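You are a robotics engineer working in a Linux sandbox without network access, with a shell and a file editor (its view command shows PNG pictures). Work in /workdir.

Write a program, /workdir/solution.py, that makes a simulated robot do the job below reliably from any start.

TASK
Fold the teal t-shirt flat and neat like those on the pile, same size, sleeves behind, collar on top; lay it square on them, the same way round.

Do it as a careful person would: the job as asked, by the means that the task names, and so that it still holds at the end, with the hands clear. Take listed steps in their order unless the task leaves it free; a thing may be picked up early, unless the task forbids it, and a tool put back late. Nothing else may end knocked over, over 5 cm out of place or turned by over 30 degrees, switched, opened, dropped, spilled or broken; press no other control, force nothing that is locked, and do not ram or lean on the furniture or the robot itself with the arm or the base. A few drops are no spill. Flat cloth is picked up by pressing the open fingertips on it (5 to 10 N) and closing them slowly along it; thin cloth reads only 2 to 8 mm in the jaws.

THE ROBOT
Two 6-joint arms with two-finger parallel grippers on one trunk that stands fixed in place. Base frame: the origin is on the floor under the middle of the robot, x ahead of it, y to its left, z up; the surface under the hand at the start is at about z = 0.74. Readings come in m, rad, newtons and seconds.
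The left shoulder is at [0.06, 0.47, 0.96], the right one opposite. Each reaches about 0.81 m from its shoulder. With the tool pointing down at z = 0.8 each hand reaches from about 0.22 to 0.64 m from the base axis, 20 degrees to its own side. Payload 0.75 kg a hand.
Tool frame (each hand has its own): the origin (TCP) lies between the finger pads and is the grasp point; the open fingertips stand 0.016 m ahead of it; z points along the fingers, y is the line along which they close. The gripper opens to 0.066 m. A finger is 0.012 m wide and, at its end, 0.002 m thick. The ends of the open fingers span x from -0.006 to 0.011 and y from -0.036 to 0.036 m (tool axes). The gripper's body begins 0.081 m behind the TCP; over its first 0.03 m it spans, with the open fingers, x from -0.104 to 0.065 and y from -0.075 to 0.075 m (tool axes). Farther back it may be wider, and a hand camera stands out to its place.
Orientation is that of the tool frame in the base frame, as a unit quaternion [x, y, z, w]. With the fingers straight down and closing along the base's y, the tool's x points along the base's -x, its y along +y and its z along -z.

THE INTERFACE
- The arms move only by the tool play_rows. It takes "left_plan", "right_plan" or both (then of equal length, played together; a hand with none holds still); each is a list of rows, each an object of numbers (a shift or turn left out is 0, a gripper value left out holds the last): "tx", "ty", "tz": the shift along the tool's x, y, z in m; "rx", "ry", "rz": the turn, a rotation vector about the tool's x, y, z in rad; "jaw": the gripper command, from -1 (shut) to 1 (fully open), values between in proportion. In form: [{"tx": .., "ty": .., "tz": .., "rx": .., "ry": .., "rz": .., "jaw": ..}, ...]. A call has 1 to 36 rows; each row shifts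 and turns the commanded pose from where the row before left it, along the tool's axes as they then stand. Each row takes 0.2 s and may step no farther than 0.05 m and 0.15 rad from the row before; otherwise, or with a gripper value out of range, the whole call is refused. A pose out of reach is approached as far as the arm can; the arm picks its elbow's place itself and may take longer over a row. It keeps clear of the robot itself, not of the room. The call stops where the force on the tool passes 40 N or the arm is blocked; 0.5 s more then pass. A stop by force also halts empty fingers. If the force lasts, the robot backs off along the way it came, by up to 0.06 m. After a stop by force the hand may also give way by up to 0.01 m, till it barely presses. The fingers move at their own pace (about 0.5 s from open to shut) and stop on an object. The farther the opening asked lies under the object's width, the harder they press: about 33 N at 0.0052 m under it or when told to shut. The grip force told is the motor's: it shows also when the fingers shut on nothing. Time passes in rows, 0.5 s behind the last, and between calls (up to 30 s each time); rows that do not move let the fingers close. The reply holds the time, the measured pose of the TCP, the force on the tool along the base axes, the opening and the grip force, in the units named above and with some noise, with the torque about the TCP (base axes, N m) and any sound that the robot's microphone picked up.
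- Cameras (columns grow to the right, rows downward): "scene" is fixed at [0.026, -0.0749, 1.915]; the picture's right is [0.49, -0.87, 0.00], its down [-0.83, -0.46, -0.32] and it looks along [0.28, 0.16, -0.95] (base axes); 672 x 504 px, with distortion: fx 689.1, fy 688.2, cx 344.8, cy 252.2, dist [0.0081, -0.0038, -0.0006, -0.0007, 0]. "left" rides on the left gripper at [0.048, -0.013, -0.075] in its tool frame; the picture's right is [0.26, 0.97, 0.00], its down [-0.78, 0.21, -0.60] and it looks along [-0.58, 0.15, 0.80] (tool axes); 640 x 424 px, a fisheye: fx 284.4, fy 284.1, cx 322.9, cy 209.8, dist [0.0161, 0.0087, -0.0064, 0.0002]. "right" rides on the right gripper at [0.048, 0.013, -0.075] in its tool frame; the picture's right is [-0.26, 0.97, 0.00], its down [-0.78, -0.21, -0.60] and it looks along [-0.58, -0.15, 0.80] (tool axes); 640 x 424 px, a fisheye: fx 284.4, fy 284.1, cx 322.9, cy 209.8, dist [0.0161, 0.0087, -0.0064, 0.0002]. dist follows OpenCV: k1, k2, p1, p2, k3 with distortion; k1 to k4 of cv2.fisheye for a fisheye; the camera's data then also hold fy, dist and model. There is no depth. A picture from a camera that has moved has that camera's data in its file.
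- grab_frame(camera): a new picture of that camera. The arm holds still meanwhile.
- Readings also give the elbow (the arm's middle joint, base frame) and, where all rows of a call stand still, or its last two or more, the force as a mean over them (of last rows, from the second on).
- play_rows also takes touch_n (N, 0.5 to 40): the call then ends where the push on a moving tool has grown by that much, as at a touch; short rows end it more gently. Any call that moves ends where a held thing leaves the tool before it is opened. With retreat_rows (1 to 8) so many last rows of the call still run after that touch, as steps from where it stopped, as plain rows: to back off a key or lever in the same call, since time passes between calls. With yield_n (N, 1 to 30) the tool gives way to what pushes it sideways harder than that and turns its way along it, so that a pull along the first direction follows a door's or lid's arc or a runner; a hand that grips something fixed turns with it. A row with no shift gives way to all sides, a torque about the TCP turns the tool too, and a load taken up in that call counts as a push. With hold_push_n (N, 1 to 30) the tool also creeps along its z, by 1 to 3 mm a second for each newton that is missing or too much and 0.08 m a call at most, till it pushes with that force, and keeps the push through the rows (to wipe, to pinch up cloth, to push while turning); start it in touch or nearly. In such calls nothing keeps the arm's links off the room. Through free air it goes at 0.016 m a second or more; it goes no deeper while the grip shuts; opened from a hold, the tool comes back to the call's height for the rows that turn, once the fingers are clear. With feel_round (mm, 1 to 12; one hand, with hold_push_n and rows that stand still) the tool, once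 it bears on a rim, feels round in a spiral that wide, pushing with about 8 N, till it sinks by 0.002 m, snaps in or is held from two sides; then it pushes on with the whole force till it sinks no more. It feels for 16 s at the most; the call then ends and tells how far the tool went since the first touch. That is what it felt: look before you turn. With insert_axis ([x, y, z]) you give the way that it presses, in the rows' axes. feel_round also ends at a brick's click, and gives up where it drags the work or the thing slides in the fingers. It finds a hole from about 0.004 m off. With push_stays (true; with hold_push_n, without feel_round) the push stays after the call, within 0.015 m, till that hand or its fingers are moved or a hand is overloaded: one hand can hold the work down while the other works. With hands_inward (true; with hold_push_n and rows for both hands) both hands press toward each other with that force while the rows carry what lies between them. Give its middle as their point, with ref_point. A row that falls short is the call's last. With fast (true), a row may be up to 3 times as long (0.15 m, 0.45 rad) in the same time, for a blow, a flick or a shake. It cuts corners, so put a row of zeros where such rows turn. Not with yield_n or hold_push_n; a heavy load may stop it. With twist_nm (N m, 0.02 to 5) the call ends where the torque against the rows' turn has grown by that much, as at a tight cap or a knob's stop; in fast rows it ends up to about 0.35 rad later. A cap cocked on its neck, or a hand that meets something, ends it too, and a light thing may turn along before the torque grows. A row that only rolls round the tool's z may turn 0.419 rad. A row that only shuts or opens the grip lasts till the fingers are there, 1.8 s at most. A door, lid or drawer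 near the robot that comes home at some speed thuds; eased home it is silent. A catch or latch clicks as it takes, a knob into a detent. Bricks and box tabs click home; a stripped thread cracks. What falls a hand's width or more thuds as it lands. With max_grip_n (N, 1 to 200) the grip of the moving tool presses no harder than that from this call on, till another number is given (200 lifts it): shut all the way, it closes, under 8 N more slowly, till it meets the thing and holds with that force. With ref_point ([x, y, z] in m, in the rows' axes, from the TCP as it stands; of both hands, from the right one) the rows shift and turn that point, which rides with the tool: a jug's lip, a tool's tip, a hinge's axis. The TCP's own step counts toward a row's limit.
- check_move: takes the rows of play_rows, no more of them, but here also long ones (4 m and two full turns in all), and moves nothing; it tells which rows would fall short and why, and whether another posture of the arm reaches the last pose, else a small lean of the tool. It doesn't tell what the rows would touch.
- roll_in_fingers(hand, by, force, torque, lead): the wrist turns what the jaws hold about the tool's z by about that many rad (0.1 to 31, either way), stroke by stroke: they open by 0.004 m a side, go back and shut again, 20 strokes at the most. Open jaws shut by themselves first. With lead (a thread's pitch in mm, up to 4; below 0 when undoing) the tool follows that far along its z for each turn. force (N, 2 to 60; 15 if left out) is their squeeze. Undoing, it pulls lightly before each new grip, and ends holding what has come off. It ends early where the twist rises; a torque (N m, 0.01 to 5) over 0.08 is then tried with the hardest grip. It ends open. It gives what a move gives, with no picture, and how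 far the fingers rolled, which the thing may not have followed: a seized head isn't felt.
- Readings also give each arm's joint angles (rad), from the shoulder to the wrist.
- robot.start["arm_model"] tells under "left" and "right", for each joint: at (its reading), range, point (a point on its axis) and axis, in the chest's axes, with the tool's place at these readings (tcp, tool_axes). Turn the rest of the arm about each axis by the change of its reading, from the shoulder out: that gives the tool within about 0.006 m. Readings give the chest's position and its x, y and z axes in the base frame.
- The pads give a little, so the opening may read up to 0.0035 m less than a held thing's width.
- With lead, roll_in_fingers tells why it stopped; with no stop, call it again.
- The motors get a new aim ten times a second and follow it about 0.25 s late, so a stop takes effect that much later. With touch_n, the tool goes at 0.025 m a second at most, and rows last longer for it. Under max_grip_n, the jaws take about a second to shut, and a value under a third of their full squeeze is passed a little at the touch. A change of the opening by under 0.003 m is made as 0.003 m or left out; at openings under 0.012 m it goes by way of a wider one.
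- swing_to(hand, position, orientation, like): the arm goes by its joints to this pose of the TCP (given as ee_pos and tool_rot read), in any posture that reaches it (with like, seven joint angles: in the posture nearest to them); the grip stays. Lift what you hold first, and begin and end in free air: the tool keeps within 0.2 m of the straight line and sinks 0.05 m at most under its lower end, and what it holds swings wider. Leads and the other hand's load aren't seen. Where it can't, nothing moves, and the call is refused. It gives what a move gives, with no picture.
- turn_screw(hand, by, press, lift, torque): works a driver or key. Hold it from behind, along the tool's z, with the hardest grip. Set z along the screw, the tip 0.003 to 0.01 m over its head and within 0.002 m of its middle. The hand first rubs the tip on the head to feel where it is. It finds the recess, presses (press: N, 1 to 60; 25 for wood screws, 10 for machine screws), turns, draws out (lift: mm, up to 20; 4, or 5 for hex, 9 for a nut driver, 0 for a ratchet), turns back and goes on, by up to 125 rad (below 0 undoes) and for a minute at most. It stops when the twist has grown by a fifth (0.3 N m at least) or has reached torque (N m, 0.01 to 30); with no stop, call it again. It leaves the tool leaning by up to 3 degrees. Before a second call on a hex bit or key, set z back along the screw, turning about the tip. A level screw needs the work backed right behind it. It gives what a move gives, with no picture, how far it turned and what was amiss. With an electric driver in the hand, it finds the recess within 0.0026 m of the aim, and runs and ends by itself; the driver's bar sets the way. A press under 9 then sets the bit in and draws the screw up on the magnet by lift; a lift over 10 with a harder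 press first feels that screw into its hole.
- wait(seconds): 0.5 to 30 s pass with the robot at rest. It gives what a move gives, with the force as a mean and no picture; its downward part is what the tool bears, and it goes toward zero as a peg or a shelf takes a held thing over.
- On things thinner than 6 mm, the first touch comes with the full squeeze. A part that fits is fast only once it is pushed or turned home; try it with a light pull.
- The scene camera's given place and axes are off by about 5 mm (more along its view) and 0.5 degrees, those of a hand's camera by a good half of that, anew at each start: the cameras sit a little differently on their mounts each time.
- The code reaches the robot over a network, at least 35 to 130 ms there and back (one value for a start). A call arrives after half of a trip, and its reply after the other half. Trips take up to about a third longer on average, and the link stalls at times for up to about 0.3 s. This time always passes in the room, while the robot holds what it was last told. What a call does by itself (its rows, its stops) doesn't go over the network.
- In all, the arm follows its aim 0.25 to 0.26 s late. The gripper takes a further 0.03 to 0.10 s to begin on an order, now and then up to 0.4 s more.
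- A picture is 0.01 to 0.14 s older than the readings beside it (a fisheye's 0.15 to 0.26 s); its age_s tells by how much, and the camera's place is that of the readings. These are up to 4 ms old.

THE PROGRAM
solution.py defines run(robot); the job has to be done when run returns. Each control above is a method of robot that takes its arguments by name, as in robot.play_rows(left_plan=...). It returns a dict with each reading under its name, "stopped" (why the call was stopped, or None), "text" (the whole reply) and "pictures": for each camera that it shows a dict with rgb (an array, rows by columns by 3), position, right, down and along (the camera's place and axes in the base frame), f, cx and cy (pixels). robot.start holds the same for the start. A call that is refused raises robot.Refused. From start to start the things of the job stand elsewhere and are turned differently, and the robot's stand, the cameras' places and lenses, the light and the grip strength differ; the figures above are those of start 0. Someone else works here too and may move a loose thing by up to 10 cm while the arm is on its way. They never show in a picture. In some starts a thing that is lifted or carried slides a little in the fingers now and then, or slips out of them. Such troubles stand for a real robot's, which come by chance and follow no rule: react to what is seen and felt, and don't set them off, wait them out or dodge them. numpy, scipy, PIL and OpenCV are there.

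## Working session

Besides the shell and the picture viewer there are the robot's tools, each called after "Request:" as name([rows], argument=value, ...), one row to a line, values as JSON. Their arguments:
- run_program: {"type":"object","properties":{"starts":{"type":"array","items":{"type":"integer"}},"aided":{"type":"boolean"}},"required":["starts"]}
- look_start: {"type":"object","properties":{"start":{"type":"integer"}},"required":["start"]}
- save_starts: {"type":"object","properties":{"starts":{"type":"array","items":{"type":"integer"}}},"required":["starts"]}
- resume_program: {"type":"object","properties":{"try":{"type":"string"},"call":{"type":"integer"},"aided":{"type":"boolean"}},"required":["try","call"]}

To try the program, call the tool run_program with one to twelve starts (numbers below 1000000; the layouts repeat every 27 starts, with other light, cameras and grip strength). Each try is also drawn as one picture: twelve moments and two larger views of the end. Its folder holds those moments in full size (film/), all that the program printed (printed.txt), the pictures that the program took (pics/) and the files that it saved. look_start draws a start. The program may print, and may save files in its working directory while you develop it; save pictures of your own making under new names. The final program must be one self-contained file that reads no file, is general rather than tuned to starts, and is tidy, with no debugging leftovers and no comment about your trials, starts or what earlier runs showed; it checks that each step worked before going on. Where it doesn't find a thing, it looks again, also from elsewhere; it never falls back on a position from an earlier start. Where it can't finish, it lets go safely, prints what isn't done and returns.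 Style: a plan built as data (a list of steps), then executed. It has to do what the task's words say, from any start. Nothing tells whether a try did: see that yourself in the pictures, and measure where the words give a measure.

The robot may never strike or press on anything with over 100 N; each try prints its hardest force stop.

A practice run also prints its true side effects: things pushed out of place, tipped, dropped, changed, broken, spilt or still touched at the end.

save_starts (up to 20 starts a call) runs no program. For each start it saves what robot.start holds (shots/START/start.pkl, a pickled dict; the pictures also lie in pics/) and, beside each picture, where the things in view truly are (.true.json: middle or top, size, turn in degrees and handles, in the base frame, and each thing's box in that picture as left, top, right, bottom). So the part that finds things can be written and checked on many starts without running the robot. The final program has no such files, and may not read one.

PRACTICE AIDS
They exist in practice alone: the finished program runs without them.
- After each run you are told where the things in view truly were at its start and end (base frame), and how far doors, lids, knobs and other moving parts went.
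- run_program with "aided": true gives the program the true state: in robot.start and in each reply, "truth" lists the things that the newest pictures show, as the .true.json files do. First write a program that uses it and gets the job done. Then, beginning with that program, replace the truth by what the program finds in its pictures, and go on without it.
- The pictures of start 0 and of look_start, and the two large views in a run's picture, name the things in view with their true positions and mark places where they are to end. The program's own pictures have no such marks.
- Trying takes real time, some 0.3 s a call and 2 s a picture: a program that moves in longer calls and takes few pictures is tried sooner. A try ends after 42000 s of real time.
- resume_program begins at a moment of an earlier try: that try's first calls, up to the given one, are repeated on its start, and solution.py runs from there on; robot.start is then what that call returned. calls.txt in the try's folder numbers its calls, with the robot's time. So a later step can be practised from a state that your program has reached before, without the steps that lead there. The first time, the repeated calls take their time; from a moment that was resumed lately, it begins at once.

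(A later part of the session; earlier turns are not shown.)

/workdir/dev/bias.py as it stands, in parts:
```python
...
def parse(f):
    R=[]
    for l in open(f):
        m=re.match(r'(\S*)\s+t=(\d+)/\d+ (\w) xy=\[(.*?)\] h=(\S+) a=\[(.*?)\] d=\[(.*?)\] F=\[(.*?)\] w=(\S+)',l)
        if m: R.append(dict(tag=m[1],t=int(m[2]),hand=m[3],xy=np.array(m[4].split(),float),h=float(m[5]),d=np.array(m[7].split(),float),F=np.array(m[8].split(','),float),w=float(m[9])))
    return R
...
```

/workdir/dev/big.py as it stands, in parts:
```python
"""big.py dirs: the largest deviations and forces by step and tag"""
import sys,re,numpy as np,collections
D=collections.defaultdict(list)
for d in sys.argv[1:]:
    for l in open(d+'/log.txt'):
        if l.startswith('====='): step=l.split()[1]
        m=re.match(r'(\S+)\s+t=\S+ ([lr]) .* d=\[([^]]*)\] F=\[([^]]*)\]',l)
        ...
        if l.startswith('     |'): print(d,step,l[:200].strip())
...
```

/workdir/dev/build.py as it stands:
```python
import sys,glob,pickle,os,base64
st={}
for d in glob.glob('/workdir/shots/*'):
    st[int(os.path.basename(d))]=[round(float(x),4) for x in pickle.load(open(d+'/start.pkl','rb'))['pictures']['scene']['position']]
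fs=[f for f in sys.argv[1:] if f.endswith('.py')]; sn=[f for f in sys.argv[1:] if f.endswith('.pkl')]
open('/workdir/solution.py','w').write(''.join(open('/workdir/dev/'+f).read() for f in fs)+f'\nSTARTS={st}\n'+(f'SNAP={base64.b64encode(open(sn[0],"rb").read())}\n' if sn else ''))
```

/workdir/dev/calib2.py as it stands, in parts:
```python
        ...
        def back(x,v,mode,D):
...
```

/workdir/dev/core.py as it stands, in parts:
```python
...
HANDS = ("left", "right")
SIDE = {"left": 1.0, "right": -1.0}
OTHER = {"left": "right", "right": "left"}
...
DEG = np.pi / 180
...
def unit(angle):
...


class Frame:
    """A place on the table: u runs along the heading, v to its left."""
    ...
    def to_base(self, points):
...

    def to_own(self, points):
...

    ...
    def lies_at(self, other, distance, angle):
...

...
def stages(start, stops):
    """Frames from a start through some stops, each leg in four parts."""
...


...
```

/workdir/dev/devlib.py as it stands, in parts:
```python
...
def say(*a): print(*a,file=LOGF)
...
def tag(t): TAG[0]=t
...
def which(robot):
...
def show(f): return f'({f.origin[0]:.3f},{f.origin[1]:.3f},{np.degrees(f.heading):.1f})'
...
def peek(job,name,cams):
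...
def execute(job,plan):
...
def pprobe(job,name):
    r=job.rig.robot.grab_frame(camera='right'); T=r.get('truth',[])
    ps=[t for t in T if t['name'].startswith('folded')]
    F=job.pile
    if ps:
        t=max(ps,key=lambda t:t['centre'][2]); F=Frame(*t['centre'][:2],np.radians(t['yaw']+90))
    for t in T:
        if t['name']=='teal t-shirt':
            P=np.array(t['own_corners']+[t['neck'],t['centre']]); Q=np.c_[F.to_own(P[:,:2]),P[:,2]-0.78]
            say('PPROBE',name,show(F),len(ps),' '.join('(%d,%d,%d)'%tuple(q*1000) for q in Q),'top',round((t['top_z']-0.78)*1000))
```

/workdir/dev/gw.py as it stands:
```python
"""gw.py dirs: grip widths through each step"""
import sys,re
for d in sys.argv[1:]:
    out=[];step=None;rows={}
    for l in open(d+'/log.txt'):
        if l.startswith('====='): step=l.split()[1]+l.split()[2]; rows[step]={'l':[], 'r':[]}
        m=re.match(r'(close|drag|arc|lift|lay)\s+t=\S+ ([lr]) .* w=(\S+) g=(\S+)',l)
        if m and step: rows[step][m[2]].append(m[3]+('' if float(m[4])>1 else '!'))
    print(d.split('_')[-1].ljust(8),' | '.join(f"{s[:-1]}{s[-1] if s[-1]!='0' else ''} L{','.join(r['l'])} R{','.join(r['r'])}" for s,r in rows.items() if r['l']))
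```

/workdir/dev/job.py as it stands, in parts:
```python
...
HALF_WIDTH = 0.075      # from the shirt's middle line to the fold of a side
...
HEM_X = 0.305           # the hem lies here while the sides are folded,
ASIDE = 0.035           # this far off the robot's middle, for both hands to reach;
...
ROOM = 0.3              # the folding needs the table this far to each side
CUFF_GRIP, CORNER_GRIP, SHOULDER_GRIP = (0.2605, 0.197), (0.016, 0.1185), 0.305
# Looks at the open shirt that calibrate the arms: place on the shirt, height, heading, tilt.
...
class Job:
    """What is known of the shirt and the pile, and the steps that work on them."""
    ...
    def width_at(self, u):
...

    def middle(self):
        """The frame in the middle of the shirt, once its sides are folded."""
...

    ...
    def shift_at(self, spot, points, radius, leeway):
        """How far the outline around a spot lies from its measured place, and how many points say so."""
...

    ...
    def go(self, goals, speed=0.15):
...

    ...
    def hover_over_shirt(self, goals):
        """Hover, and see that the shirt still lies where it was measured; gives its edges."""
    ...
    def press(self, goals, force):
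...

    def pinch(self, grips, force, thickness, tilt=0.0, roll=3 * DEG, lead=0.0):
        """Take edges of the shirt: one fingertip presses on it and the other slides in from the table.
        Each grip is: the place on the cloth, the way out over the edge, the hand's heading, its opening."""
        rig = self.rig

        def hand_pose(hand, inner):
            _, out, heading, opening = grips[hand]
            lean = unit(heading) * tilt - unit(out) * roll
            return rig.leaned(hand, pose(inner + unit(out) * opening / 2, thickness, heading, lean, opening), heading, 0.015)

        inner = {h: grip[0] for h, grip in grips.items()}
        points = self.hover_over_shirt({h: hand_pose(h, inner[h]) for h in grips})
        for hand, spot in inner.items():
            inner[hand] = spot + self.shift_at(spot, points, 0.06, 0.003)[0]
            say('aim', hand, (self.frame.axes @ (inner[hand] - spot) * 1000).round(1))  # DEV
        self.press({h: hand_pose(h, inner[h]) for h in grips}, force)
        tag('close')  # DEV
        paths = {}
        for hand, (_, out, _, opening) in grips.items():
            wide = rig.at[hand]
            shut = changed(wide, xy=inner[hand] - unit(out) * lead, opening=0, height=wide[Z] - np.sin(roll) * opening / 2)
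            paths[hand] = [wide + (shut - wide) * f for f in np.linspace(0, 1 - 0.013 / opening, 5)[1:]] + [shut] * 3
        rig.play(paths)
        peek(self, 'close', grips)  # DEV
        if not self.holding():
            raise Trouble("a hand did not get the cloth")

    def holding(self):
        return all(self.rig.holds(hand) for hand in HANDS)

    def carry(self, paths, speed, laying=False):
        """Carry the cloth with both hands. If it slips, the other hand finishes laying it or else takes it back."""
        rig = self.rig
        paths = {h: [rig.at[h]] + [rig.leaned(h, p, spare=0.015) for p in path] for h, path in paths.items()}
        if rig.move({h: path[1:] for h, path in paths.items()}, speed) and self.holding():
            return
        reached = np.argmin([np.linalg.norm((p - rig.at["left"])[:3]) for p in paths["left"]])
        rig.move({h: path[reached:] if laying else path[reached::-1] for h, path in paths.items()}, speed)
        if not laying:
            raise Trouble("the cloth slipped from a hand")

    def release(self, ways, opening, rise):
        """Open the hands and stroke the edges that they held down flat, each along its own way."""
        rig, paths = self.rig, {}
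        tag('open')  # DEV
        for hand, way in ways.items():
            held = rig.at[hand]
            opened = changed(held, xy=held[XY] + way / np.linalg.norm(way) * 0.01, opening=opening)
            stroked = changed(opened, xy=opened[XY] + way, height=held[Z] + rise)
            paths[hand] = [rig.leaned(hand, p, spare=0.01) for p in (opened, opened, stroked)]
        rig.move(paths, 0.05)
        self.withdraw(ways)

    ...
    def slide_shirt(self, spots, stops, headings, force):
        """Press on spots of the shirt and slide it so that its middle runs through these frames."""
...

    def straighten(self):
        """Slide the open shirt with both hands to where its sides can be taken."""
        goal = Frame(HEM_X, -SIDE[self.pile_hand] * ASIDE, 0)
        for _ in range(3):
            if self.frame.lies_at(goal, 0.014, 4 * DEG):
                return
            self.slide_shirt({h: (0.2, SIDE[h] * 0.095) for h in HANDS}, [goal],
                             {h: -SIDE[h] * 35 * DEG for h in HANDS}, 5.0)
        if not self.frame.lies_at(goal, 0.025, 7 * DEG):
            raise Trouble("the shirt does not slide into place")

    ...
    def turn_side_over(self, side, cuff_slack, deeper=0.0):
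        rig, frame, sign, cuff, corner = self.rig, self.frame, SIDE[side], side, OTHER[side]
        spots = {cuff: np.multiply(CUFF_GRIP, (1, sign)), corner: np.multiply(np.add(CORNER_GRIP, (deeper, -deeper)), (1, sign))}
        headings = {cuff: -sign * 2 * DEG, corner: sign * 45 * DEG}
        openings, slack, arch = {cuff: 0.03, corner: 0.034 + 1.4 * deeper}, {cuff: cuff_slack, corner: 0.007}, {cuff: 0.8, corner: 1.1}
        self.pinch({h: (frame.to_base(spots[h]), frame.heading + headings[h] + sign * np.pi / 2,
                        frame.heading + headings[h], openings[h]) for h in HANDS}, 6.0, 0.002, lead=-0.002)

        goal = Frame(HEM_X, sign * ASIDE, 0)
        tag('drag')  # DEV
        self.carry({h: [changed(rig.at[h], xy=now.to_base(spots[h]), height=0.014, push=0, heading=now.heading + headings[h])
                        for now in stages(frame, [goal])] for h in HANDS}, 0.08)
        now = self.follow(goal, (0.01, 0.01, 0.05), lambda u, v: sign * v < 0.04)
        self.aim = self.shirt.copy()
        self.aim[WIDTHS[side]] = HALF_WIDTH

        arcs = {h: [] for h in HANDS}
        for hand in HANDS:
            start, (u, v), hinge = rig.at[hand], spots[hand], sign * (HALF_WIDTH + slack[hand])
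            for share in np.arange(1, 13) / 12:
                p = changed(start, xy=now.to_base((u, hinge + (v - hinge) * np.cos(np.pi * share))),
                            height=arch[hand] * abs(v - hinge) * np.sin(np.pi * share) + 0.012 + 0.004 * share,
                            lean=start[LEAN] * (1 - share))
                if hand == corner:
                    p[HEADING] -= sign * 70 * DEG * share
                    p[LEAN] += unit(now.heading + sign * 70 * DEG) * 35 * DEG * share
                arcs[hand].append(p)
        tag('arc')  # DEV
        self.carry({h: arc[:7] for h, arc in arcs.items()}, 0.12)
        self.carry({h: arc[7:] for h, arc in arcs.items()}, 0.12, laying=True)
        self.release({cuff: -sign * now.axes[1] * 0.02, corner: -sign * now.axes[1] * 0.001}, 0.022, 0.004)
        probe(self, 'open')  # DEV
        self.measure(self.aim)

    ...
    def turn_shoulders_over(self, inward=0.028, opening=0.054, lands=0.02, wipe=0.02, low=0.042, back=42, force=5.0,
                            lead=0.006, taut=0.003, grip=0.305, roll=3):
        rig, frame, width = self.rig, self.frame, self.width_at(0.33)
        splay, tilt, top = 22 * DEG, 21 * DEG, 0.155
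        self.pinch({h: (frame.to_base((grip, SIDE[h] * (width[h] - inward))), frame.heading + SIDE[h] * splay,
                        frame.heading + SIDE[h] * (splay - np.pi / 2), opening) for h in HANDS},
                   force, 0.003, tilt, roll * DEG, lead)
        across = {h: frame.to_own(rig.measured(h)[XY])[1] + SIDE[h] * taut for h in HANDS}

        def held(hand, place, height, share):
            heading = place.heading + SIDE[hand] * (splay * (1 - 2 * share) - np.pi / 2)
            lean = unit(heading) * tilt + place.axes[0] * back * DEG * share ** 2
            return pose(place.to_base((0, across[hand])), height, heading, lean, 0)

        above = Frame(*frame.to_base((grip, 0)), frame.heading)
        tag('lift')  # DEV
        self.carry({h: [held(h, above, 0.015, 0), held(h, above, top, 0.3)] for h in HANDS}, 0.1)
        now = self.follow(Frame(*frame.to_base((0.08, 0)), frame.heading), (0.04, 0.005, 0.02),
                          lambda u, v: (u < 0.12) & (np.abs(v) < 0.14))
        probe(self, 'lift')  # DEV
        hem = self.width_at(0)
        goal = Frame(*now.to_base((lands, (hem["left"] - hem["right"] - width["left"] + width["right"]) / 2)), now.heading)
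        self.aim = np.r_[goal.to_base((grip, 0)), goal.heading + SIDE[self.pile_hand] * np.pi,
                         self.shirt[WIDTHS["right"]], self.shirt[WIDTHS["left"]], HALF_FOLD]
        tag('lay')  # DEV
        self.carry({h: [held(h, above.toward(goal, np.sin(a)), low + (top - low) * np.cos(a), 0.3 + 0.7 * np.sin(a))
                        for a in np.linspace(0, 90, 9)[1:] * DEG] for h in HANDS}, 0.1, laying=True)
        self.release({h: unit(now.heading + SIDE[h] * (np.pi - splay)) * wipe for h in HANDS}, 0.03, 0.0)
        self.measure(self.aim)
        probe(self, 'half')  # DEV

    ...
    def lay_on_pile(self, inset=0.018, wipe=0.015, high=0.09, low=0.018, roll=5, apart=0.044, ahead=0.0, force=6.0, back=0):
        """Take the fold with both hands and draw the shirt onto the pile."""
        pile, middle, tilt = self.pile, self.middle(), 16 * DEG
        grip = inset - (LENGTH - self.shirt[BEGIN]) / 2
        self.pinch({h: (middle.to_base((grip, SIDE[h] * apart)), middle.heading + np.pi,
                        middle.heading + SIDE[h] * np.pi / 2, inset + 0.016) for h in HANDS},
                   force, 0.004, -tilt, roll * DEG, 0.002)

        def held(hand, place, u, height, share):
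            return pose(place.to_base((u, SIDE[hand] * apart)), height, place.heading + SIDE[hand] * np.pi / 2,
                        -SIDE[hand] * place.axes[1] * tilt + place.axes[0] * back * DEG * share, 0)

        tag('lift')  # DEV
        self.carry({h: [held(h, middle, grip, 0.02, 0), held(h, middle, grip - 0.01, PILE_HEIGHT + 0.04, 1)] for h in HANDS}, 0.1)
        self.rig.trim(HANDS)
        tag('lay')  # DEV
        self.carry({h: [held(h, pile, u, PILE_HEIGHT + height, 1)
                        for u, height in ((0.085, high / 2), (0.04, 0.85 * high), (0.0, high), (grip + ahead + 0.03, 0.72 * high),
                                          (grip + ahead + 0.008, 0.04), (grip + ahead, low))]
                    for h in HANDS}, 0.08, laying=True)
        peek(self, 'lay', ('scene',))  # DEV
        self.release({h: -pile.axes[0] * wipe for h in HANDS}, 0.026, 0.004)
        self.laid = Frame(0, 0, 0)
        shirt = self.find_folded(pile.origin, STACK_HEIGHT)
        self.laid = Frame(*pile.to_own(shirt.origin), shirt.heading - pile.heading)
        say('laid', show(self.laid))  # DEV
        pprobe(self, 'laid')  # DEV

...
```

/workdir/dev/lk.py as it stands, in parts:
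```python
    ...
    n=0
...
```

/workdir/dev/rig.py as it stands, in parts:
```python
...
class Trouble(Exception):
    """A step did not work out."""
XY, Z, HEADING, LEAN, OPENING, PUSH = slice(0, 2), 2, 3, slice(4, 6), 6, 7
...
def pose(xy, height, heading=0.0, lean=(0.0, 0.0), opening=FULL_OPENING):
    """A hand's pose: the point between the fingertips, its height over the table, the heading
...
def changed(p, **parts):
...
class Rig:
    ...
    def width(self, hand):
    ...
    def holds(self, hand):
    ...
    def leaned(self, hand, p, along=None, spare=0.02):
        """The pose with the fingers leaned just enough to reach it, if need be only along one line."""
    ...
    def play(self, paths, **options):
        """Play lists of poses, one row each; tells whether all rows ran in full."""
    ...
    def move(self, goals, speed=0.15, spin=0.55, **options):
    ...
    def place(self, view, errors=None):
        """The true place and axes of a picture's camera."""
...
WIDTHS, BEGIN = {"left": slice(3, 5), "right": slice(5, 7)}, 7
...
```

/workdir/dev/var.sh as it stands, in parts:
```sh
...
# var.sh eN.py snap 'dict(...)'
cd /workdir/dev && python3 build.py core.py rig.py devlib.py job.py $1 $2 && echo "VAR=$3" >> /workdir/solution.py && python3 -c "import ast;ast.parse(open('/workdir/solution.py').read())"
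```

```bash
cd /workdir/dev && cp job.py job_v9.py && python3 - <<'E'
s=open('job.py').read()
def rep(a,b,n=1):
    global s
    assert s.count(a)==n,(a,s.count(a)); s=s.replace(a,b)
rep("CUFF_GRIP, CORNER_GRIP, SHOULDER_GRIP = (0.2605, 0.197), (0.016, 0.1185), 0.305",
    "CUFF_GRIP, CORNER_GRIP = (0.2605, 0.197), (0.02, 0.1145)\nFIRM = 0.0017           # thinner than this, the jaws hold no more than the very edge")
a=s.index("    def pinch("); b=s.index("    def release(")
s=s[:a]+'''    def pinch(self, grips, force, thickness, tilt=0.0, roll=3 * DEG, lead=0.0):
        """Take edges of the shirt: one fingertip presses on it and the other slides in from the table.
        Each grip is: the place on the cloth, the way out over the edge, the hand's heading, its opening."""
        rig = self.rig

        def hand_pose(hand, wider=0.0):
            _, out, heading, opening = grips[hand]
            lean = unit(heading) * tilt - unit(out) * roll
            p = pose(inner[hand] + unit(out) * opening / 2, thickness, heading, lean, opening + wider)
            return rig.leaned(hand, p, heading, 0.015)

        def closing(hand):
            wide, out = rig.at[hand], unit(grips[hand][1])
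            shut = changed(wide, xy=wide[XY] - out * (wide[OPENING] / 2 + lead), opening=0,
                           height=wide[Z] - np.sin(roll) * wide[OPENING] / 2)
            return [wide + (shut - wide) * f for f in np.linspace(0, 1 - 0.013 / wide[OPENING], 5)[1:]] + [shut] * 3

        inner = {h: grip[0] for h, grip in grips.items()}
        points = self.hover_over_shirt({h: hand_pose(h) for h in grips})
        inner = {h: spot + self.shift_at(spot, points, 0.06, 0.003)[0] for h, spot in inner.items()}
        weak = list(grips)
        for wider in (0.0, 0.006, 0.012):
            if wider:
                tag('again')  # DEV
                self.go({h: changed(rig.at[h], push=0, height=thickness + 0.008) for h in weak}, 0.05)
                self.go({h: changed(hand_pose(h, wider), height=thickness + 0.008) for h in weak}, 0.05)
            self.press({h: hand_pose(h, wider) for h in weak}, force)
            tag('close')  # DEV
            rig.play({h: closing(h) for h in weak})
            weak = [h for h in grips if not rig.holds(h) or rig.width(h) < FIRM]
            if not weak:
                break
        if not self.holding():
            raise Trouble("a hand did not get the cloth")

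    def holding(self):
        return all(self.rig.holds(hand) for hand in HANDS)

    def carry(self, paths, speed, onward=1.0, back=None):
        """Carry the cloth with both hands. If it slips beyond some share of the way, the other hand
        finishes alone; before that it puts the cloth back, by the poses given or else the way it came."""
        rig = self.rig

        def follow(poses):
            return rig.move({h: [rig.leaned(h, p, spare=0.015) for p in poses[h]] for h in HANDS}, speed)

        start = dict(rig.at)
        if follow(paths) and self.holding():
            return
        reached = np.argmin([np.linalg.norm((p - rig.at["left"])[:3]) for p in paths["left"]])
        if reached >= onward * len(paths["left"]):
            follow({h: path[reached:] for h, path in paths.items()})
            return
        follow(back(rig.at) if back else {h: path[:reached][::-1] + [start[h]] for h, path in paths.items()})
        raise Trouble("the cloth slipped from a hand")

'''+s[b:]
a=s.index("    def straighten("); b=s.index("        goal = Frame(HEM_X, sign * ASIDE, 0)")
s=s[:a]+'''    def straighten(self, side, within):
        """Slide the shirt with both hands to where this side of it can be taken."""
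        goal = Frame(HEM_X, -SIDE[side] * ASIDE, 0)
        between = (0.2, 0) if self.is_open(OTHER[side]) else (0.24, SIDE[side] * 0.05)
        for _ in range(3):
            if self.frame.lies_at(goal, within, 5 * within):
                return
            self.slide_shirt({h: np.add(between, (0, SIDE[h] * 0.095)) for h in HANDS}, [goal],
                             {h: -SIDE[h] * 35 * DEG for h in HANDS}, 5.0)
        if not self.frame.lies_at(goal, 0.025, 7 * DEG):
            raise Trouble("the shirt does not slide into place")

    def is_open(self, side):
        return self.width_at(0)[side] > 0.2

    def fold_side(self, side, cuff_slack, within):
        """Take a cuff and the hem's corner, and fold that side over the shirt's back."""
        if self.is_open(side):
            self.straighten(side, within)
            self.turn_side_over(side, cuff_slack)
        if np.abs(self.shirt[WIDTHS[side]] - HALF_WIDTH).max() > 0.025:
            raise Trouble(f"the {side} side is not folded to the pile's width")

    def turn_side_over(self, side, cuff_slack):
        rig, frame, sign, cuff, corner = self.rig, self.frame, SIDE[side], side, OTHER[side]
        spots = {cuff: np.multiply(CUFF_GRIP, (1, sign)), corner: np.multiply(CORNER_GRIP, (1, sign))}
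        headings = {cuff: -sign * 2 * DEG, corner: sign * 45 * DEG}
        openings, slack, arch = {cuff: 0.03, corner: 0.04}, {cuff: cuff_slack, corner: 0.007}, {cuff: 0.8, corner: 1.1}
        self.pinch({h: (frame.to_base(spots[h]), frame.heading + headings[h] + sign * np.pi / 2,
                        frame.heading + headings[h], openings[h]) for h in HANDS}, 6.0, 0.002, lead=-0.002)

'''+s[b:]
rep('''                        for now in stages(frame, [goal])] for h in HANDS}, 0.08)''',
    '''                        for now in stages(frame, [goal])] for h in HANDS}, 0.08, back=lambda at: {h: [at[h]] for h in HANDS})''')
rep('''        self.carry({h: arc[:7] for h, arc in arcs.items()}, 0.12)
        self.carry({h: arc[7:] for h, arc in arcs.items()}, 0.12, laying=True)
''','''        self.carry(arcs, 0.12, 0.55)
''')
rep('''lead=0.006, taut=0.003, grip=0.305, roll=3):''','''lead=0.006, taut=0.003, grip=0.305, roll=3, swing=22, lean=30):''')
rep("splay, tilt, top = 22 * DEG, 21 * DEG, 0.155","splay, tilt, top, swing, wide = 22 * DEG, 25 * DEG, 0.155, swing * DEG, lean * DEG")
rep('''            heading = place.heading + SIDE[hand] * (splay * (1 - 2 * share) - np.pi / 2)
            lean = unit(heading) * tilt +''','''            heading = place.heading + SIDE[hand] * (splay - (splay + swing) * share - np.pi / 2)
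            lean = unit(heading) * wide +''')
rep('''        tag('lift')  # DEV
        self.carry({h: [held(h, above, 0.015, 0), held(h, above, top, 0.3)] for h in HANDS}, 0.1)''','''
        def laid_back(at):
            drawn = Frame(*frame.to_base((grip + 0.07 * (at["left"][Z] / top) ** 2, 0)), frame.heading)
            return {h: [held(h, above, at[h][Z], 0), held(h, drawn, 0.02, 0)] for h in HANDS}

        tag('lift')  # DEV
        self.carry({h: [held(h, above, 0.015, 0), held(h, above, top, 0.3)] for h in HANDS}, 0.1, back=laid_back)''')
rep('''for a in np.linspace(0, 90, 9)[1:] * DEG] for h in HANDS}, 0.1, laying=True)''','''for a in np.linspace(0, 90, 9)[1:] * DEG] for h in HANDS}, 0.1, 0.4, laid_back)''')
rep("(np.pi - splay)) * wipe","(np.pi - swing)) * wipe")
rep("pile, middle, tilt = self.pile, self.middle(), 16 * DEG","pile, middle, tilt = self.pile, self.middle(), 18 * DEG")
rep("for h in HANDS}, 0.08, laying=True)\n        peek(self, 'lay', ('scene',))","for h in HANDS}, 0.08, 0.0)\n        peek(self, 'lay', ('scene', *HANDS)); pprobe(self, 'held')")
open('job.py','w').write(s)
d=open('devlib.py').read()
d=d.replace('''    for t in T:
        if t['name']=='teal t-shirt':
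            P=np.array(t['own_corners']+[t['neck'],t['centre']]); Q=np.c_[F.to_own(P[:,:2]),P[:,2]-0.78]
            say('PPROBE',name,show(F),len(ps),''','''    low=' '.join('low(%d,%d,%d)'%(*(F.to_own(t['centre'][:2])*1000),t['yaw']+90-np.degrees(F.heading)) for t in sorted(ps,key=lambda t:t['centre'][2])[:-1])
    for t in T:
        if t['name']=='teal t-shirt':
            P=np.array(t['own_corners']+[t['neck'],t['centre']]); Q=np.c_[F.to_own(P[:,:2]),P[:,2]-0.78]
            say('PPROBE',name,show(F),low,''')
open('devlib.py','w').write(d)
E
cat > e27.py <<'E'


def run(robot):
    global TRIES
    TRIES=2
    st=which(robot); job=Job(robot)
    V={'A':dict(swing=35,lean=32,back=28),'B':dict(swing=22,lean=31,back=20),'C':dict(swing=45,lean=33,back=36)}; H={'k':0.062,'l':0.075,'h':0.115}
    w={0:'Al',1:'Bl',3:'Cl',14:'Ak',18:'Bk',26:'Ck',9:'Ah',21:'Bh',4:'Cl',7:'Al',12:'Bk',22:'Ck'}[st]
    say('VARIANT',w)
    def side(job,first): job.fold_side(job.pile_hand if first else OTHER[job.pile_hand], 0.016 if first else 0.010, 0.014 if first else 0.025)
    execute(job,[('survey',Job.survey,{}),('room',Job.make_room,{}),('flap1',side,dict(first=True)),('flap2',side,dict(first=False)),('half',Job.fold_in_half,V[w[0]]),
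      ('round',Job.turn_round,{}),('fetch',Job.fetch_pile,{}),('onpile',Job.lay_on_pile,dict(high=H[w[1]])),('back',Job.return_pile,{})])
E
python3 build.py core.py rig.py devlib.py job.py e27.py && python3 -c "import ast;ast.parse(open('/workdir/solution.py').read())"; sed -n '/def turn_shoulders_over/,/def turn_round/p' job.py
```

```text
    def turn_shoulders_over(self, inward=0.028, opening=0.054, lands=0.02, wipe=0.02, low=0.042, back=42, force=5.0,
                            lead=0.006, taut=0.003, grip=0.305, roll=3, swing=22, lean=30):
        rig, frame, width = self.rig, self.frame, self.width_at(0.33)
        splay, tilt, top, swing, wide = 22 * DEG, 25 * DEG, 0.155, swing * DEG, lean * DEG
        self.pinch({h: (frame.to_base((grip, SIDE[h] * (width[h] - inward))), frame.heading + SIDE[h] * splay,
                        frame.heading + SIDE[h] * (splay - np.pi / 2), opening) for h in HANDS},
                   force, 0.003, tilt, roll * DEG, lead)
        across = {h: frame.to_own(rig.measured(h)[XY])[1] + SIDE[h] * taut for h in HANDS}

        def held(hand, place, height, share):
            heading = place.heading + SIDE[hand] * (splay - (splay + swing) * share - np.pi / 2)
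            lean = unit(heading) * wide + place.axes[0] * back * DEG * share ** 2
            return pose(place.to_base((0, across[hand])), height, heading, lean, 0)

        above = Frame(*frame.to_base((grip, 0)), frame.heading)

        def laid_back(at):
            drawn = Frame(*frame.to_base((grip + 0.07 * (at["left"][Z] / top) ** 2, 0)), frame.heading)
            return {h: [held(h, above, at[h][Z], 0), held(h, drawn, 0.02, 0)] for h in HANDS}

        tag('lift')  # DEV
        self.carry({h: [held(h, above, 0.015, 0), held(h, above, top, 0.3)] for h in HANDS}, 0.1, back=laid_back)
        now = self.follow(Frame(*frame.to_base((0.08, 0)), frame.heading), (0.04, 0.005, 0.02),
                          lambda u, v: (u < 0.12) & (np.abs(v) < 0.14))
        probe(self, 'lift')  # DEV
        hem = self.width_at(0)
        goal = Frame(*now.to_base((lands, (hem["left"] - hem["right"] - width["left"] + width["right"]) / 2)), now.heading)
        self.aim = np.r_[goal.to_base((grip, 0)), goal.heading + SIDE[self.pile_hand] * np.pi,
                         self.shirt[WIDTHS["right"]], self.shirt[WIDTHS["left"]], HALF_FOLD]
        tag('lay')  # DEV
        self.carry({h: [held(h, above.toward(goal, np.sin(a)), low + (top - low) * np.cos(a), 0.3 + 0.7 * np.sin(a))
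                        for a in np.linspace(0, 90, 9)[1:] * DEG] for h in HANDS}, 0.1, 0.4, laid_back)
        self.release({h: unit(now.heading + SIDE[h] * (np.pi - swing)) * wipe for h in HANDS}, 0.03, 0.0)
        self.measure(self.aim)
        probe(self, 'half')  # DEV

    def turn_round(self):
```

Request:
run_program(starts=[0,1,3,14,18,26,9,21,4,7,12,22], aided=true)

```text
start 0: the program ran to its end; ended at 451 s after 304 calls; force stops 0; side effects: none; picture: runs/041_start0/film.png
truly, at the start (base frame, m): teal t-shirt middle [0.407, 0.119, 0.742], its own corners (two of the hem, then the upper outer ends) [[0.21, 0.006, 0.742], [0.241, 0.273, 0.745], [0.518, 0.316, 0.743], [0.47, -0.099, 0.743]], the middle of its top edge [0.566, 0.1, 0.742], 100% lying open; folded teal t-shirt middle [0.454, -0.296, 0.77], turned -77.0 degrees; folded teal t-shirt middle [0.454, -0.299, 0.75], turned -79.0 degrees
truly, at the end (base frame, m): teal t-shirt middle [0.451, -0.298, 0.791], its own corners (two of the hem, then the upper outer ends) [[0.502, -0.214, 0.785], [0.515, -0.328, 0.789], [0.49, -0.267, 0.787], [0.49, -0.314, 0.792]], the middle of its top edge [0.531, -0.277, 0.771], 30% lying open; folded teal t-shirt middle [0.424, -0.298, 0.77], turned -79.0 degrees; folded teal t-shirt middle [0.451, -0.298, 0.75], turned -79.0 degrees

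start 1: the program ran to its end; ended at 433 s after 303 calls; force stops 0; side effects: none; picture: runs/041_start1/film.png
truly, at the start (base frame, m): teal t-shirt middle [0.375, 0.033, 0.742], its own corners (two of the hem, then the upper outer ends) [[0.194, -0.104, 0.742], [0.191, 0.165, 0.745], [0.46, 0.243, 0.743], [0.465, -0.175, 0.743]], the middle of its top edge [0.535, 0.035, 0.742], 100% lying open; folded teal t-shirt middle [0.444, -0.388, 0.77], turned -122.0 degrees; folded teal t-shirt middle [0.436, -0.393, 0.75], turned -124.0 degrees
truly, at the end (base frame, m): teal t-shirt middle [0.444, -0.393, 0.79], its own corners (two of the hem, then the upper outer ends) [[0.526, -0.379, 0.788], [0.46, -0.469, 0.789], [0.456, -0.437, 0.785], [0.456, -0.437, 0.797]], the middle of its top edge [0.514, -0.452, 0.777], 32% lying open; folded teal t-shirt middle [0.448, -0.38, 0.77], turned -124.0 degrees; folded teal t-shirt middle [0.444, -0.39, 0.75], turned -125.0 degrees

start 3: the program ran to its end; ended at 466 s after 322 calls; force stops 0; side effects: none; picture: runs/041_start3/film.png
truly, at the start (base frame, m): teal t-shirt middle [0.43, 0.125, 0.742], its own corners (two of the hem, then the upper outer ends) [[0.241, -0.001, 0.742], [0.254, 0.268, 0.745], [0.527, 0.329, 0.743], [0.507, -0.088, 0.743]], the middle of its top edge [0.59, 0.117, 0.742], 100% lying open; folded teal t-shirt middle [0.387, -0.222, 0.77], turned -92.0 degrees; folded teal t-shirt middle [0.384, -0.233, 0.75], turned -95.0 degrees
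truly, at the end (base frame, m): teal t-shirt middle [0.38, -0.223, 0.792], its own corners (two of the hem, then the upper outer ends) [[0.454, -0.172, 0.788], [0.451, -0.271, 0.788], [0.399, -0.263, 0.789], [0.404, -0.188, 0.786]], the middle of its top edge [0.464, -0.232, 0.772], 30% lying open; folded teal t-shirt middle [0.361, -0.214, 0.77], turned -95.0 degrees; folded teal t-shirt middle [0.384, -0.227, 0.75], turned -94.0 degrees

start 14: the program ran to its end; ended at 468 s after 322 calls; force stops 0; side effects: none; picture: runs/041_start14/film.png
truly, at the start (base frame, m): teal t-shirt middle [0.497, 0.073, 0.742], its own corners (two of the hem, then the upper outer ends) [[0.332, -0.082, 0.742], [0.3, 0.185, 0.745], [0.559, 0.292, 0.743], [0.609, -0.124, 0.743]], the middle of its top edge [0.656, 0.093, 0.742], 100% lying open; folded teal t-shirt middle [0.507, -0.236, 0.77], turned -67.0 degrees; folded teal t-shirt middle [0.507, -0.239, 0.75], turned -70.0 degrees
truly, at the end (base frame, m): teal t-shirt middle [0.513, -0.243, 0.792], its own corners (two of the hem, then the upper outer ends) [[0.567, -0.159, 0.79], [0.6, -0.272, 0.79], [0.552, -0.274, 0.791], [0.551, -0.227, 0.785]], the middle of its top edge [0.592, -0.212, 0.786], 30% lying open; folded teal t-shirt middle [0.501, -0.239, 0.77], turned -67.0 degrees; folded teal t-shirt middle [0.506, -0.238, 0.75], turned -70.0 degrees

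start 18: the program ran to its end; ended at 474 s after 322 calls; force stops 0; side effects: none; picture: runs/041_start18/film.png
truly, at the start (base frame, m): teal t-shirt middle [0.399, 0.023, 0.742], its own corners (two of the hem, then the upper outer ends) [[0.234, -0.133, 0.742], [0.202, 0.135, 0.745], [0.46, 0.242, 0.743], [0.511, -0.174, 0.743]], the middle of its top edge [0.558, 0.043, 0.742], 100% lying open; folded teal t-shirt middle [0.328, -0.321, 0.77], turned -83.0 degrees; folded teal t-shirt middle [0.328, -0.326, 0.75], turned -86.0 degrees
truly, at the end (base frame, m): teal t-shirt middle [0.329, -0.317, 0.79], its own corners (two of the hem, then the upper outer ends) [[0.39, -0.243, 0.782], [0.387, -0.346, 0.79], [0.39, -0.326, 0.785], [0.348, -0.32, 0.795]], the middle of its top edge [0.412, -0.309, 0.776], 30% lying open; folded teal t-shirt middle [0.297, -0.317, 0.77], turned -85.0 degrees; folded teal t-shirt middle [0.327, -0.321, 0.75], turned -85.0 degrees

start 26: the program ran to its end; ended at 485 s after 320 calls; force stops 1, the hardest at 40 N; side effects: none; picture: runs/041_start26/film.png
truly, at the start (base frame, m): teal t-shirt middle [0.376, -0.117, 0.742], its own corners (two of the hem, then the upper outer ends) [[0.208, -0.269, 0.742], [0.181, -0.001, 0.745], [0.442, 0.1, 0.743], [0.484, -0.316, 0.743]], the middle of its top edge [0.536, -0.101, 0.742], 100% lying open; folded teal t-shirt middle [0.34, -0.521, 0.77], turned -100.0 degrees; folded teal t-shirt middle [0.335, -0.536, 0.75], turned -103.0 degrees
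truly, at the end (base frame, m): teal t-shirt middle [0.342, -0.533, 0.792], its own corners (two of the hem, then the upper outer ends) [[0.424, -0.515, 0.793], [0.39, -0.603, 0.791], [0.375, -0.59, 0.79], [0.384, -0.515, 0.785]], the middle of its top edge [0.425, -0.554, 0.786], 29% lying open; folded teal t-shirt middle [0.341, -0.52, 0.77], turned -101.0 degrees; folded teal t-shirt middle [0.339, -0.534, 0.75], turned -102.0 degrees
TROUBLE fetch a move was cut short

start 9: the program ran to its end; ended at 492 s after 340 calls; force stops 0; side effects: none; picture: runs/041_start9/film.png
truly, at the start (base frame, m): teal t-shirt middle [0.489, 0.145, 0.742], its own corners (two of the hem, then the upper outer ends) [[0.315, 0.0, 0.742], [0.299, 0.269, 0.745], [0.564, 0.359, 0.743], [0.589, -0.058, 0.743]], the middle of its top edge [0.649, 0.155, 0.742], 100% lying open
truly, at the end (base frame, m): teal t-shirt middle [0.583, -0.267, 0.789], its own corners (two of the hem, then the upper outer ends) [[0.608, -0.183, 0.769], [0.659, -0.273, 0.773], [0.648, -0.289, 0.783], [0.618, -0.24, 0.784]], the middle of its top edge [0.649, -0.226, 0.762], 30% lying open; folded teal t-shirt middle [0.542, -0.289, 0.77], turned -67.0 degrees; folded teal t-shirt middle [0.582, -0.276, 0.75], turned -66.0 degrees

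start 21: the program ran to its end; ended at 439 s after 304 calls; force stops 0; side effects: none; picture: runs/041_start21/film.png
truly, at the start (base frame, m): teal t-shirt middle [0.453, 0.015, 0.742], its own corners (two of the hem, then the upper outer ends) [[0.277, -0.128, 0.742], [0.264, 0.141, 0.745], [0.53, 0.228, 0.743], [0.55, -0.19, 0.743]], the middle of its top edge [0.613, 0.023, 0.742], 100% lying open; folded teal t-shirt middle [0.457, -0.418, 0.77], turned -117.0 degrees; folded teal t-shirt middle [0.45, -0.426, 0.75], turned -119.0 degrees
truly, at the end (base frame, m): teal t-shirt middle [0.453, -0.417, 0.791], its own corners (two of the hem, then the upper outer ends) [[0.522, -0.399, 0.788], [0.484, -0.481, 0.793], [0.504, -0.412, 0.785], [0.48, -0.454, 0.793]], the middle of its top edge [0.538, -0.46, 0.782], 32% lying open; folded teal t-shirt middle [0.461, -0.417, 0.77], turned -113.0 degrees; folded teal t-shirt middle [0.454, -0.428, 0.75], turned -116.0 degrees

start 4: the program ran to its end; ended at 436 s after 304 calls; force stops 0; side effects: none; picture: runs/041_start4/film.png
truly, at the start (base frame, m): teal t-shirt middle [0.436, 0.083, 0.742], its own corners (two of the hem, then the upper outer ends) [[0.232, -0.016, 0.742], [0.281, 0.249, 0.745], [0.56, 0.273, 0.743], [0.484, -0.138, 0.743]], the middle of its top edge [0.594, 0.054, 0.742], 100% lying open; folded teal t-shirt middle [0.383, -0.227, 0.77], turned -98.0 degrees; folded teal t-shirt middle [0.378, -0.242, 0.75], turned -100.0 degrees
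truly, at the end (base frame, m): teal t-shirt middle [0.376, -0.213, 0.793], its own corners (two of the hem, then the upper outer ends) [[0.46, -0.159, 0.799], [0.452, -0.257, 0.797], [0.421, -0.225, 0.785], [0.358, -0.21, 0.785]], the middle of its top edge [0.455, -0.214, 0.786], 30% lying open; folded teal t-shirt middle [0.383, -0.222, 0.77], turned -94.0 degrees; folded teal t-shirt middle [0.38, -0.233, 0.75], turned -97.0 degrees

start 7: the program ran to its end; ended at 436 s after 288 calls; force stops 0; side effects: none; picture: runs/041_start7/film.png
truly, at the start (base frame, m): teal t-shirt middle [0.436, -0.134, 0.742], its own corners (two of the hem, then the upper outer ends) [[0.237, -0.241, 0.742], [0.276, 0.025, 0.745], [0.553, 0.061, 0.743], [0.493, -0.353, 0.743]], the middle of its top edge [0.596, -0.157, 0.742], 100% lying open; folded teal t-shirt middle [0.403, -0.478, 0.77], turned -57.0 degrees; folded teal t-shirt middle [0.404, -0.487, 0.75], turned -60.0 degrees
truly, at the end (base frame, m): teal t-shirt middle [0.414, -0.475, 0.792], its own corners (two of the hem, then the upper outer ends) [[0.457, -0.393, 0.791], [0.495, -0.484, 0.792], [0.456, -0.476, 0.785], [0.449, -0.448, 0.787]], the middle of its top edge [0.488, -0.435, 0.788], 30% lying open; folded teal t-shirt middle [0.406, -0.467, 0.77], turned -57.0 degrees; folded teal t-shirt middle [0.406, -0.473, 0.75], turned -60.0 degrees

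start 12: the program ran to its end; ended at 528 s after 356 calls; force stops 0; side effects: none; picture: runs/041_start12/film.png
truly, at the start (base frame, m): teal t-shirt middle [0.427, 0.051, 0.742], its own corners (two of the hem, then the upper outer ends) [[0.263, -0.105, 0.742], [0.229, 0.162, 0.745], [0.487, 0.27, 0.743], [0.54, -0.145, 0.743]], the middle of its top edge [0.586, 0.071, 0.742], 100% lying open; folded teal t-shirt middle [0.509, -0.287, 0.77], turned -121.0 degrees; folded teal t-shirt middle [0.501, -0.292, 0.75], turned -124.0 degrees
truly, at the end (base frame, m): teal t-shirt middle [0.502, -0.275, 0.792], its own corners (two of the hem, then the upper outer ends) [[0.582, -0.255, 0.789], [0.533, -0.357, 0.791], [0.519, -0.296, 0.785], [0.53, -0.306, 0.793]], the middle of its top edge [0.583, -0.308, 0.777], 30% lying open; folded teal t-shirt middle [0.487, -0.277, 0.77], turned -112.0 degrees; folded teal t-shirt middle [0.493, -0.297, 0.75], turned -115.0 degrees

start 22: the program ran to its end; ended at 454 s after 304 calls; force stops 0; side effects: none; picture: runs/041_start22/film.png
truly, at the start (base frame, m): teal t-shirt middle [0.417, -0.041, 0.742], its own corners (two of the hem, then the upper outer ends) [[0.239, -0.181, 0.742], [0.23, 0.088, 0.745], [0.498, 0.171, 0.743], [0.511, -0.247, 0.743]], the middle of its top edge [0.577, -0.036, 0.742], 100% lying open; folded teal t-shirt middle [0.404, -0.407, 0.77], turned -50.0 degrees; folded teal t-shirt middle [0.405, -0.417, 0.75], turned -53.0 degrees
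truly, at the end (base frame, m): teal t-shirt middle [0.404, -0.41, 0.792], its own corners (two of the hem, then the upper outer ends) [[0.437, -0.328, 0.79], [0.485, -0.391, 0.786], [0.439, -0.383, 0.785], [0.438, -0.415, 0.796]], the middle of its top edge [0.472, -0.362, 0.785], 29% lying open; folded teal t-shirt middle [0.386, -0.41, 0.77], turned -53.0 degrees; folded teal t-shirt middle [0.398, -0.412, 0.75], turned -55.0 degrees
```

```bash
cd /workdir/runs && O="0 14 9 7 1 18 21 12 3 26 4 22"; D=$(for s in $O; do echo 041_start$s; done); python3 ../dev/gw.py $D; python3 ../dev/big.py $D; for s in $O; do echo "$s $(grep -E '^(VARI)' 041_start$s/log.txt) $(grep -E '^PROBE (half|round)' 041_start$s/log.txt | sed 's/.*top/top/' | tr '\n' ' ') $(grep -B40 'PPROBE held' 041_start$s/log.txt | grep 'PPROBE pile' | tail -1 | cut -d' ' -f3,4)  ->  $(grep -E '^PPROBE held' 041_start$s/log.txt | cut -d' ' -f3,4) $(grep -E '^PPROBE laid' 041_start$s/log.txt | tail -1 | cut -d' ' -f4,9-)"; done; python3 ../dev/lk.py half left 0.28,0.56,-0.14,0.14 0.755 4 $D
```

```text
start0   flap1 L2.6,2.4,2.4 R2.6,2.6,2.6 | flap2 L2.8,2.8,2.6 R3.0,3.0,2.8 | half L5.0,3.2,3.2 R5.0,3.2,3.2 | onpile L3.2,2.8,2.8 R5.2,4.6,4.6
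start14  flap1 L2.8,2.8,1.6 R2.8,2.8,2.8 | flap2 L2.6,2.4,2.4 R3.4,3.4,3.2 | half L4.8,4.2,2.8 R4.4,4.2,4.2 | onpile L3.0,1.6,1.6 R3.6,2.8,2.8
start9   flap1 L2.8,2.8,2.6 R2.8,2.6,2.6 | flap2 L2.4,2.4,2.4 R3.4,3.4,3.2 | half L4.8,4.0,4.0 R5.2,2.8,2.8 | onpile L3.6,3.2,3.2 R4.0,2.2,2.2
start7   flap1 L2.4,2.4,2.0 R2.4,2.4,2.4 | flap2 L3.4,3.1,3.1 R3.1,2.4,2.4 | half L4.4,3.7,3.7 R4.4,4.1,4.1 | onpile L2.0,1.7,1.7 R4.8,2.0,2.0
start1   flap1 L1.8,1.8,1.8 R2.9,2.7,2.6 | flap2 L2.7,2.6,2.6 R3.7,3.8,3.8 | half L5.8,5.4,5.4 R4.5,3.8,3.8 | onpile L4.6,1.1,1.1 R3.5,3.0,3.0
start18  flap1 L2.2,2.2,1.9 R3.0,2.6,2.6 | flap2 L2.6,2.2,2.2 R3.0,3.0,3.0 | half L4.4,3.7,3.7 R5.2,4.8,3.0 | onpile L4.1,3.3,3.3 R3.7,3.3,3.3
start21  flap1 L2.2,2.2,1.8 R2.0,2.0,1.8 | flap2 L2.2,2.2,2.2 R3.2,3.2,2.8 | half L5.0,4.8,4.8 R4.0,3.6,3.4 | onpile L5.0,4.4,4.4 R3.6,3.4,3.4
start12  flap1 L3.2,3.0,3.0 R3.2,2.9,2.9 | flap2 L2.9,2.7,2.7 R3.2,3.2,3.0 | half L4.6,4.2,4.2 R4.7,2.7,2.7 | onpile L4.0,3.8,3.8 R2.9,2.7,2.7
start3   flap1 L2.7,2.7,2.7 R2.7,2.7,2.7 | flap2 L2.7,2.7,2.7 R3.5,3.5,3.5 | half L4.0,4.0,3.7 R4.5,4.3,3.0 | onpile L5.0,4.5,4.5 R4.0,3.5,3.5
start26  flap1 L1.7,1.7,1.5 R2.7,2.7,2.7 | flap2 L2.7,2.3,2.1 R2.7,2.7,2.7 | half L4.9,4.7,3.2 R4.2,3.6,3.4 | onpile L2.9,1.9,1.9 R4.2,3.4,3.4
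start4   flap1 L2.2,2.2,2.1 R3.1,2.9,2.9 | flap2 L2.7,2.6,2.6 R2.9,2.9,2.9 | half L2.9,2.9,2.9 R1.7,1.6,1.3 | onpile L4.2,4.0,4.1 R3.5,2.8,2.8
start22  flap1 L2.7,2.7,2.5 R3.2,2.9,2.9 | flap2 L3.4,2.3,2.3 R2.5,2.3,2.3 | half L5.8,3.2,3.2 R4.3,3.8,3.8 | onpile L4.1,3.6,3.6 R3.2,3.1,3.1
041_start26 fetch | stopped in row 1 (right hand): the force on the tool passed its limit at 40 N (the readings are from after the stop); the commanded pose is now the measured one
('room', 'down', 'r') d=2 (14) F=20 (14)
('room', 'shove', 'r') d=12 (9) F=9 (9)
('flap1', 'down', 'l') d=3 (3) F=20 (0)
('flap1', 'shove', 'r') d=12 (0) F=16 (1)
('flap1', 'close', 'r') d=6 (21) F=18 (21)
('flap2', 'down', 'r') d=5 (22) F=19 (1)
('flap2', 'close', 'l') d=8 (9) F=18 (12)
('half', 'down', 'l') d=5 (0) F=19 (26)
('half', 'shove', 'l') d=13 (14) F=12 (12)
('half', 'down', 'r') d=4 (7) F=19 (14)
('half', 'close', 'l') d=13 (0) F=12 (9)
('half', 'close', 'r') d=13 (14) F=11 (0)
('round', 'down', 'l') d=3 (9) F=18 (26)
('fetch', 'down', 'r') d=4 (18) F=22 (18)
('fetch', 'shove', 'r') d=496 (26) F=20 (1)
('onpile', 'close', 'l') d=7 (18) F=18 (26)
('onpile', 'close', 'r') d=9 (9) F=19 (1)
('back', 'down', 'r') d=3 (9) F=18 (9)
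('back', 'shove', 'r') d=31 (9) F=21 (26)
0 VARIANT Al top 34 top 33  (0.382,0.018,-5.0) low(-2,-14,-2)  ->  (0.351,0.025,-8.0)  low(26,-5,0) (109,0,-9) (26,-5,11) top 35
14 VARIANT Ak top 43 top 42  (0.382,0.005,-1.0) low(-2,-10,-2)  ->  (0.375,0.005,-1.0) low(3,-9,-2) low(4,-1,-3) (94,-10,6) (9,-8,12) top 41
9 VARIANT Ah top 52 top 48  (0.371,0.012,-3.0) low(-3,-13,-1)  ->  (0.328,0.017,-7.0)  low(41,-3,1) (123,16,-18) (46,4,9) top 33
7 VARIANT Al top 42 top 38  (0.371,0.017,-5.0) low(-2,-13,-2)  ->  (0.371,0.017,-5.0) low(-2,-13,-2) low(-3,-5,-3) (86,-17,8) (2,-11,12) top 40
1 VARIANT Bl top 33 top 30  (0.373,0.025,-4.0) low(-3,-13,-3)  ->  (0.367,0.025,-4.0) low(2,-12,-3) low(2,-10,-1) (94,-22,-3) (3,-13,10) top 29
18 VARIANT Bk top 34 top 32  (0.376,0.005,0.0) low(-3,-10,-2)  ->  (0.342,0.009,-2.0)  low(29,-6,0) (115,-2,-4) (31,-2,10) top 33
21 VARIANT Bh top 38 top 36  (0.367,0.006,-3.0) low(-2,-12,-2)  ->  (0.367,0.006,-3.0) low(-2,-12,-2) low(-2,-12,-3) (87,-9,2) (-7,-3,11) top 33
12 VARIANT Bk top 43 top 43  (0.378,0.011,-2.0) low(-2,-11,-2)  ->  (0.362,0.011,-1.0) low(10,-10,-3) low(13,-16,-3) (100,7,-3) (13,7,12) top 34
3 VARIANT Cl top 42 top 37  (0.380,0.025,-7.0) low(-3,-14,-2)  ->  (0.353,0.031,-9.0) low(23,-16,0) low(24,-10,1) (104,-8,-8) (19,-7,12) top 35
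26 VARIANT Ck top 43 top 40  (0.377,0.026,-6.0) low(-3,-15,-2)  ->  (0.375,0.026,-7.0) low(-1,-15,-2) low(0,-14,-1) (88,-17,6) (3,-12,12) top 36
4 VARIANT Cl top 50 top 45  (0.391,0.034,-7.0) low(-2,-15,-3)  ->  (0.391,0.034,-7.0) low(-2,-15,-3) low(-2,-11,-3) (71,13,6) (-7,8,13) top 43
22 VARIANT Ck top 40 top 38  (0.384,0.000,-3.0) low(-3,-12,-1)  ->  (0.366,0.002,-3.0)   (97,-13,5) (14,-10,12) top 34
```

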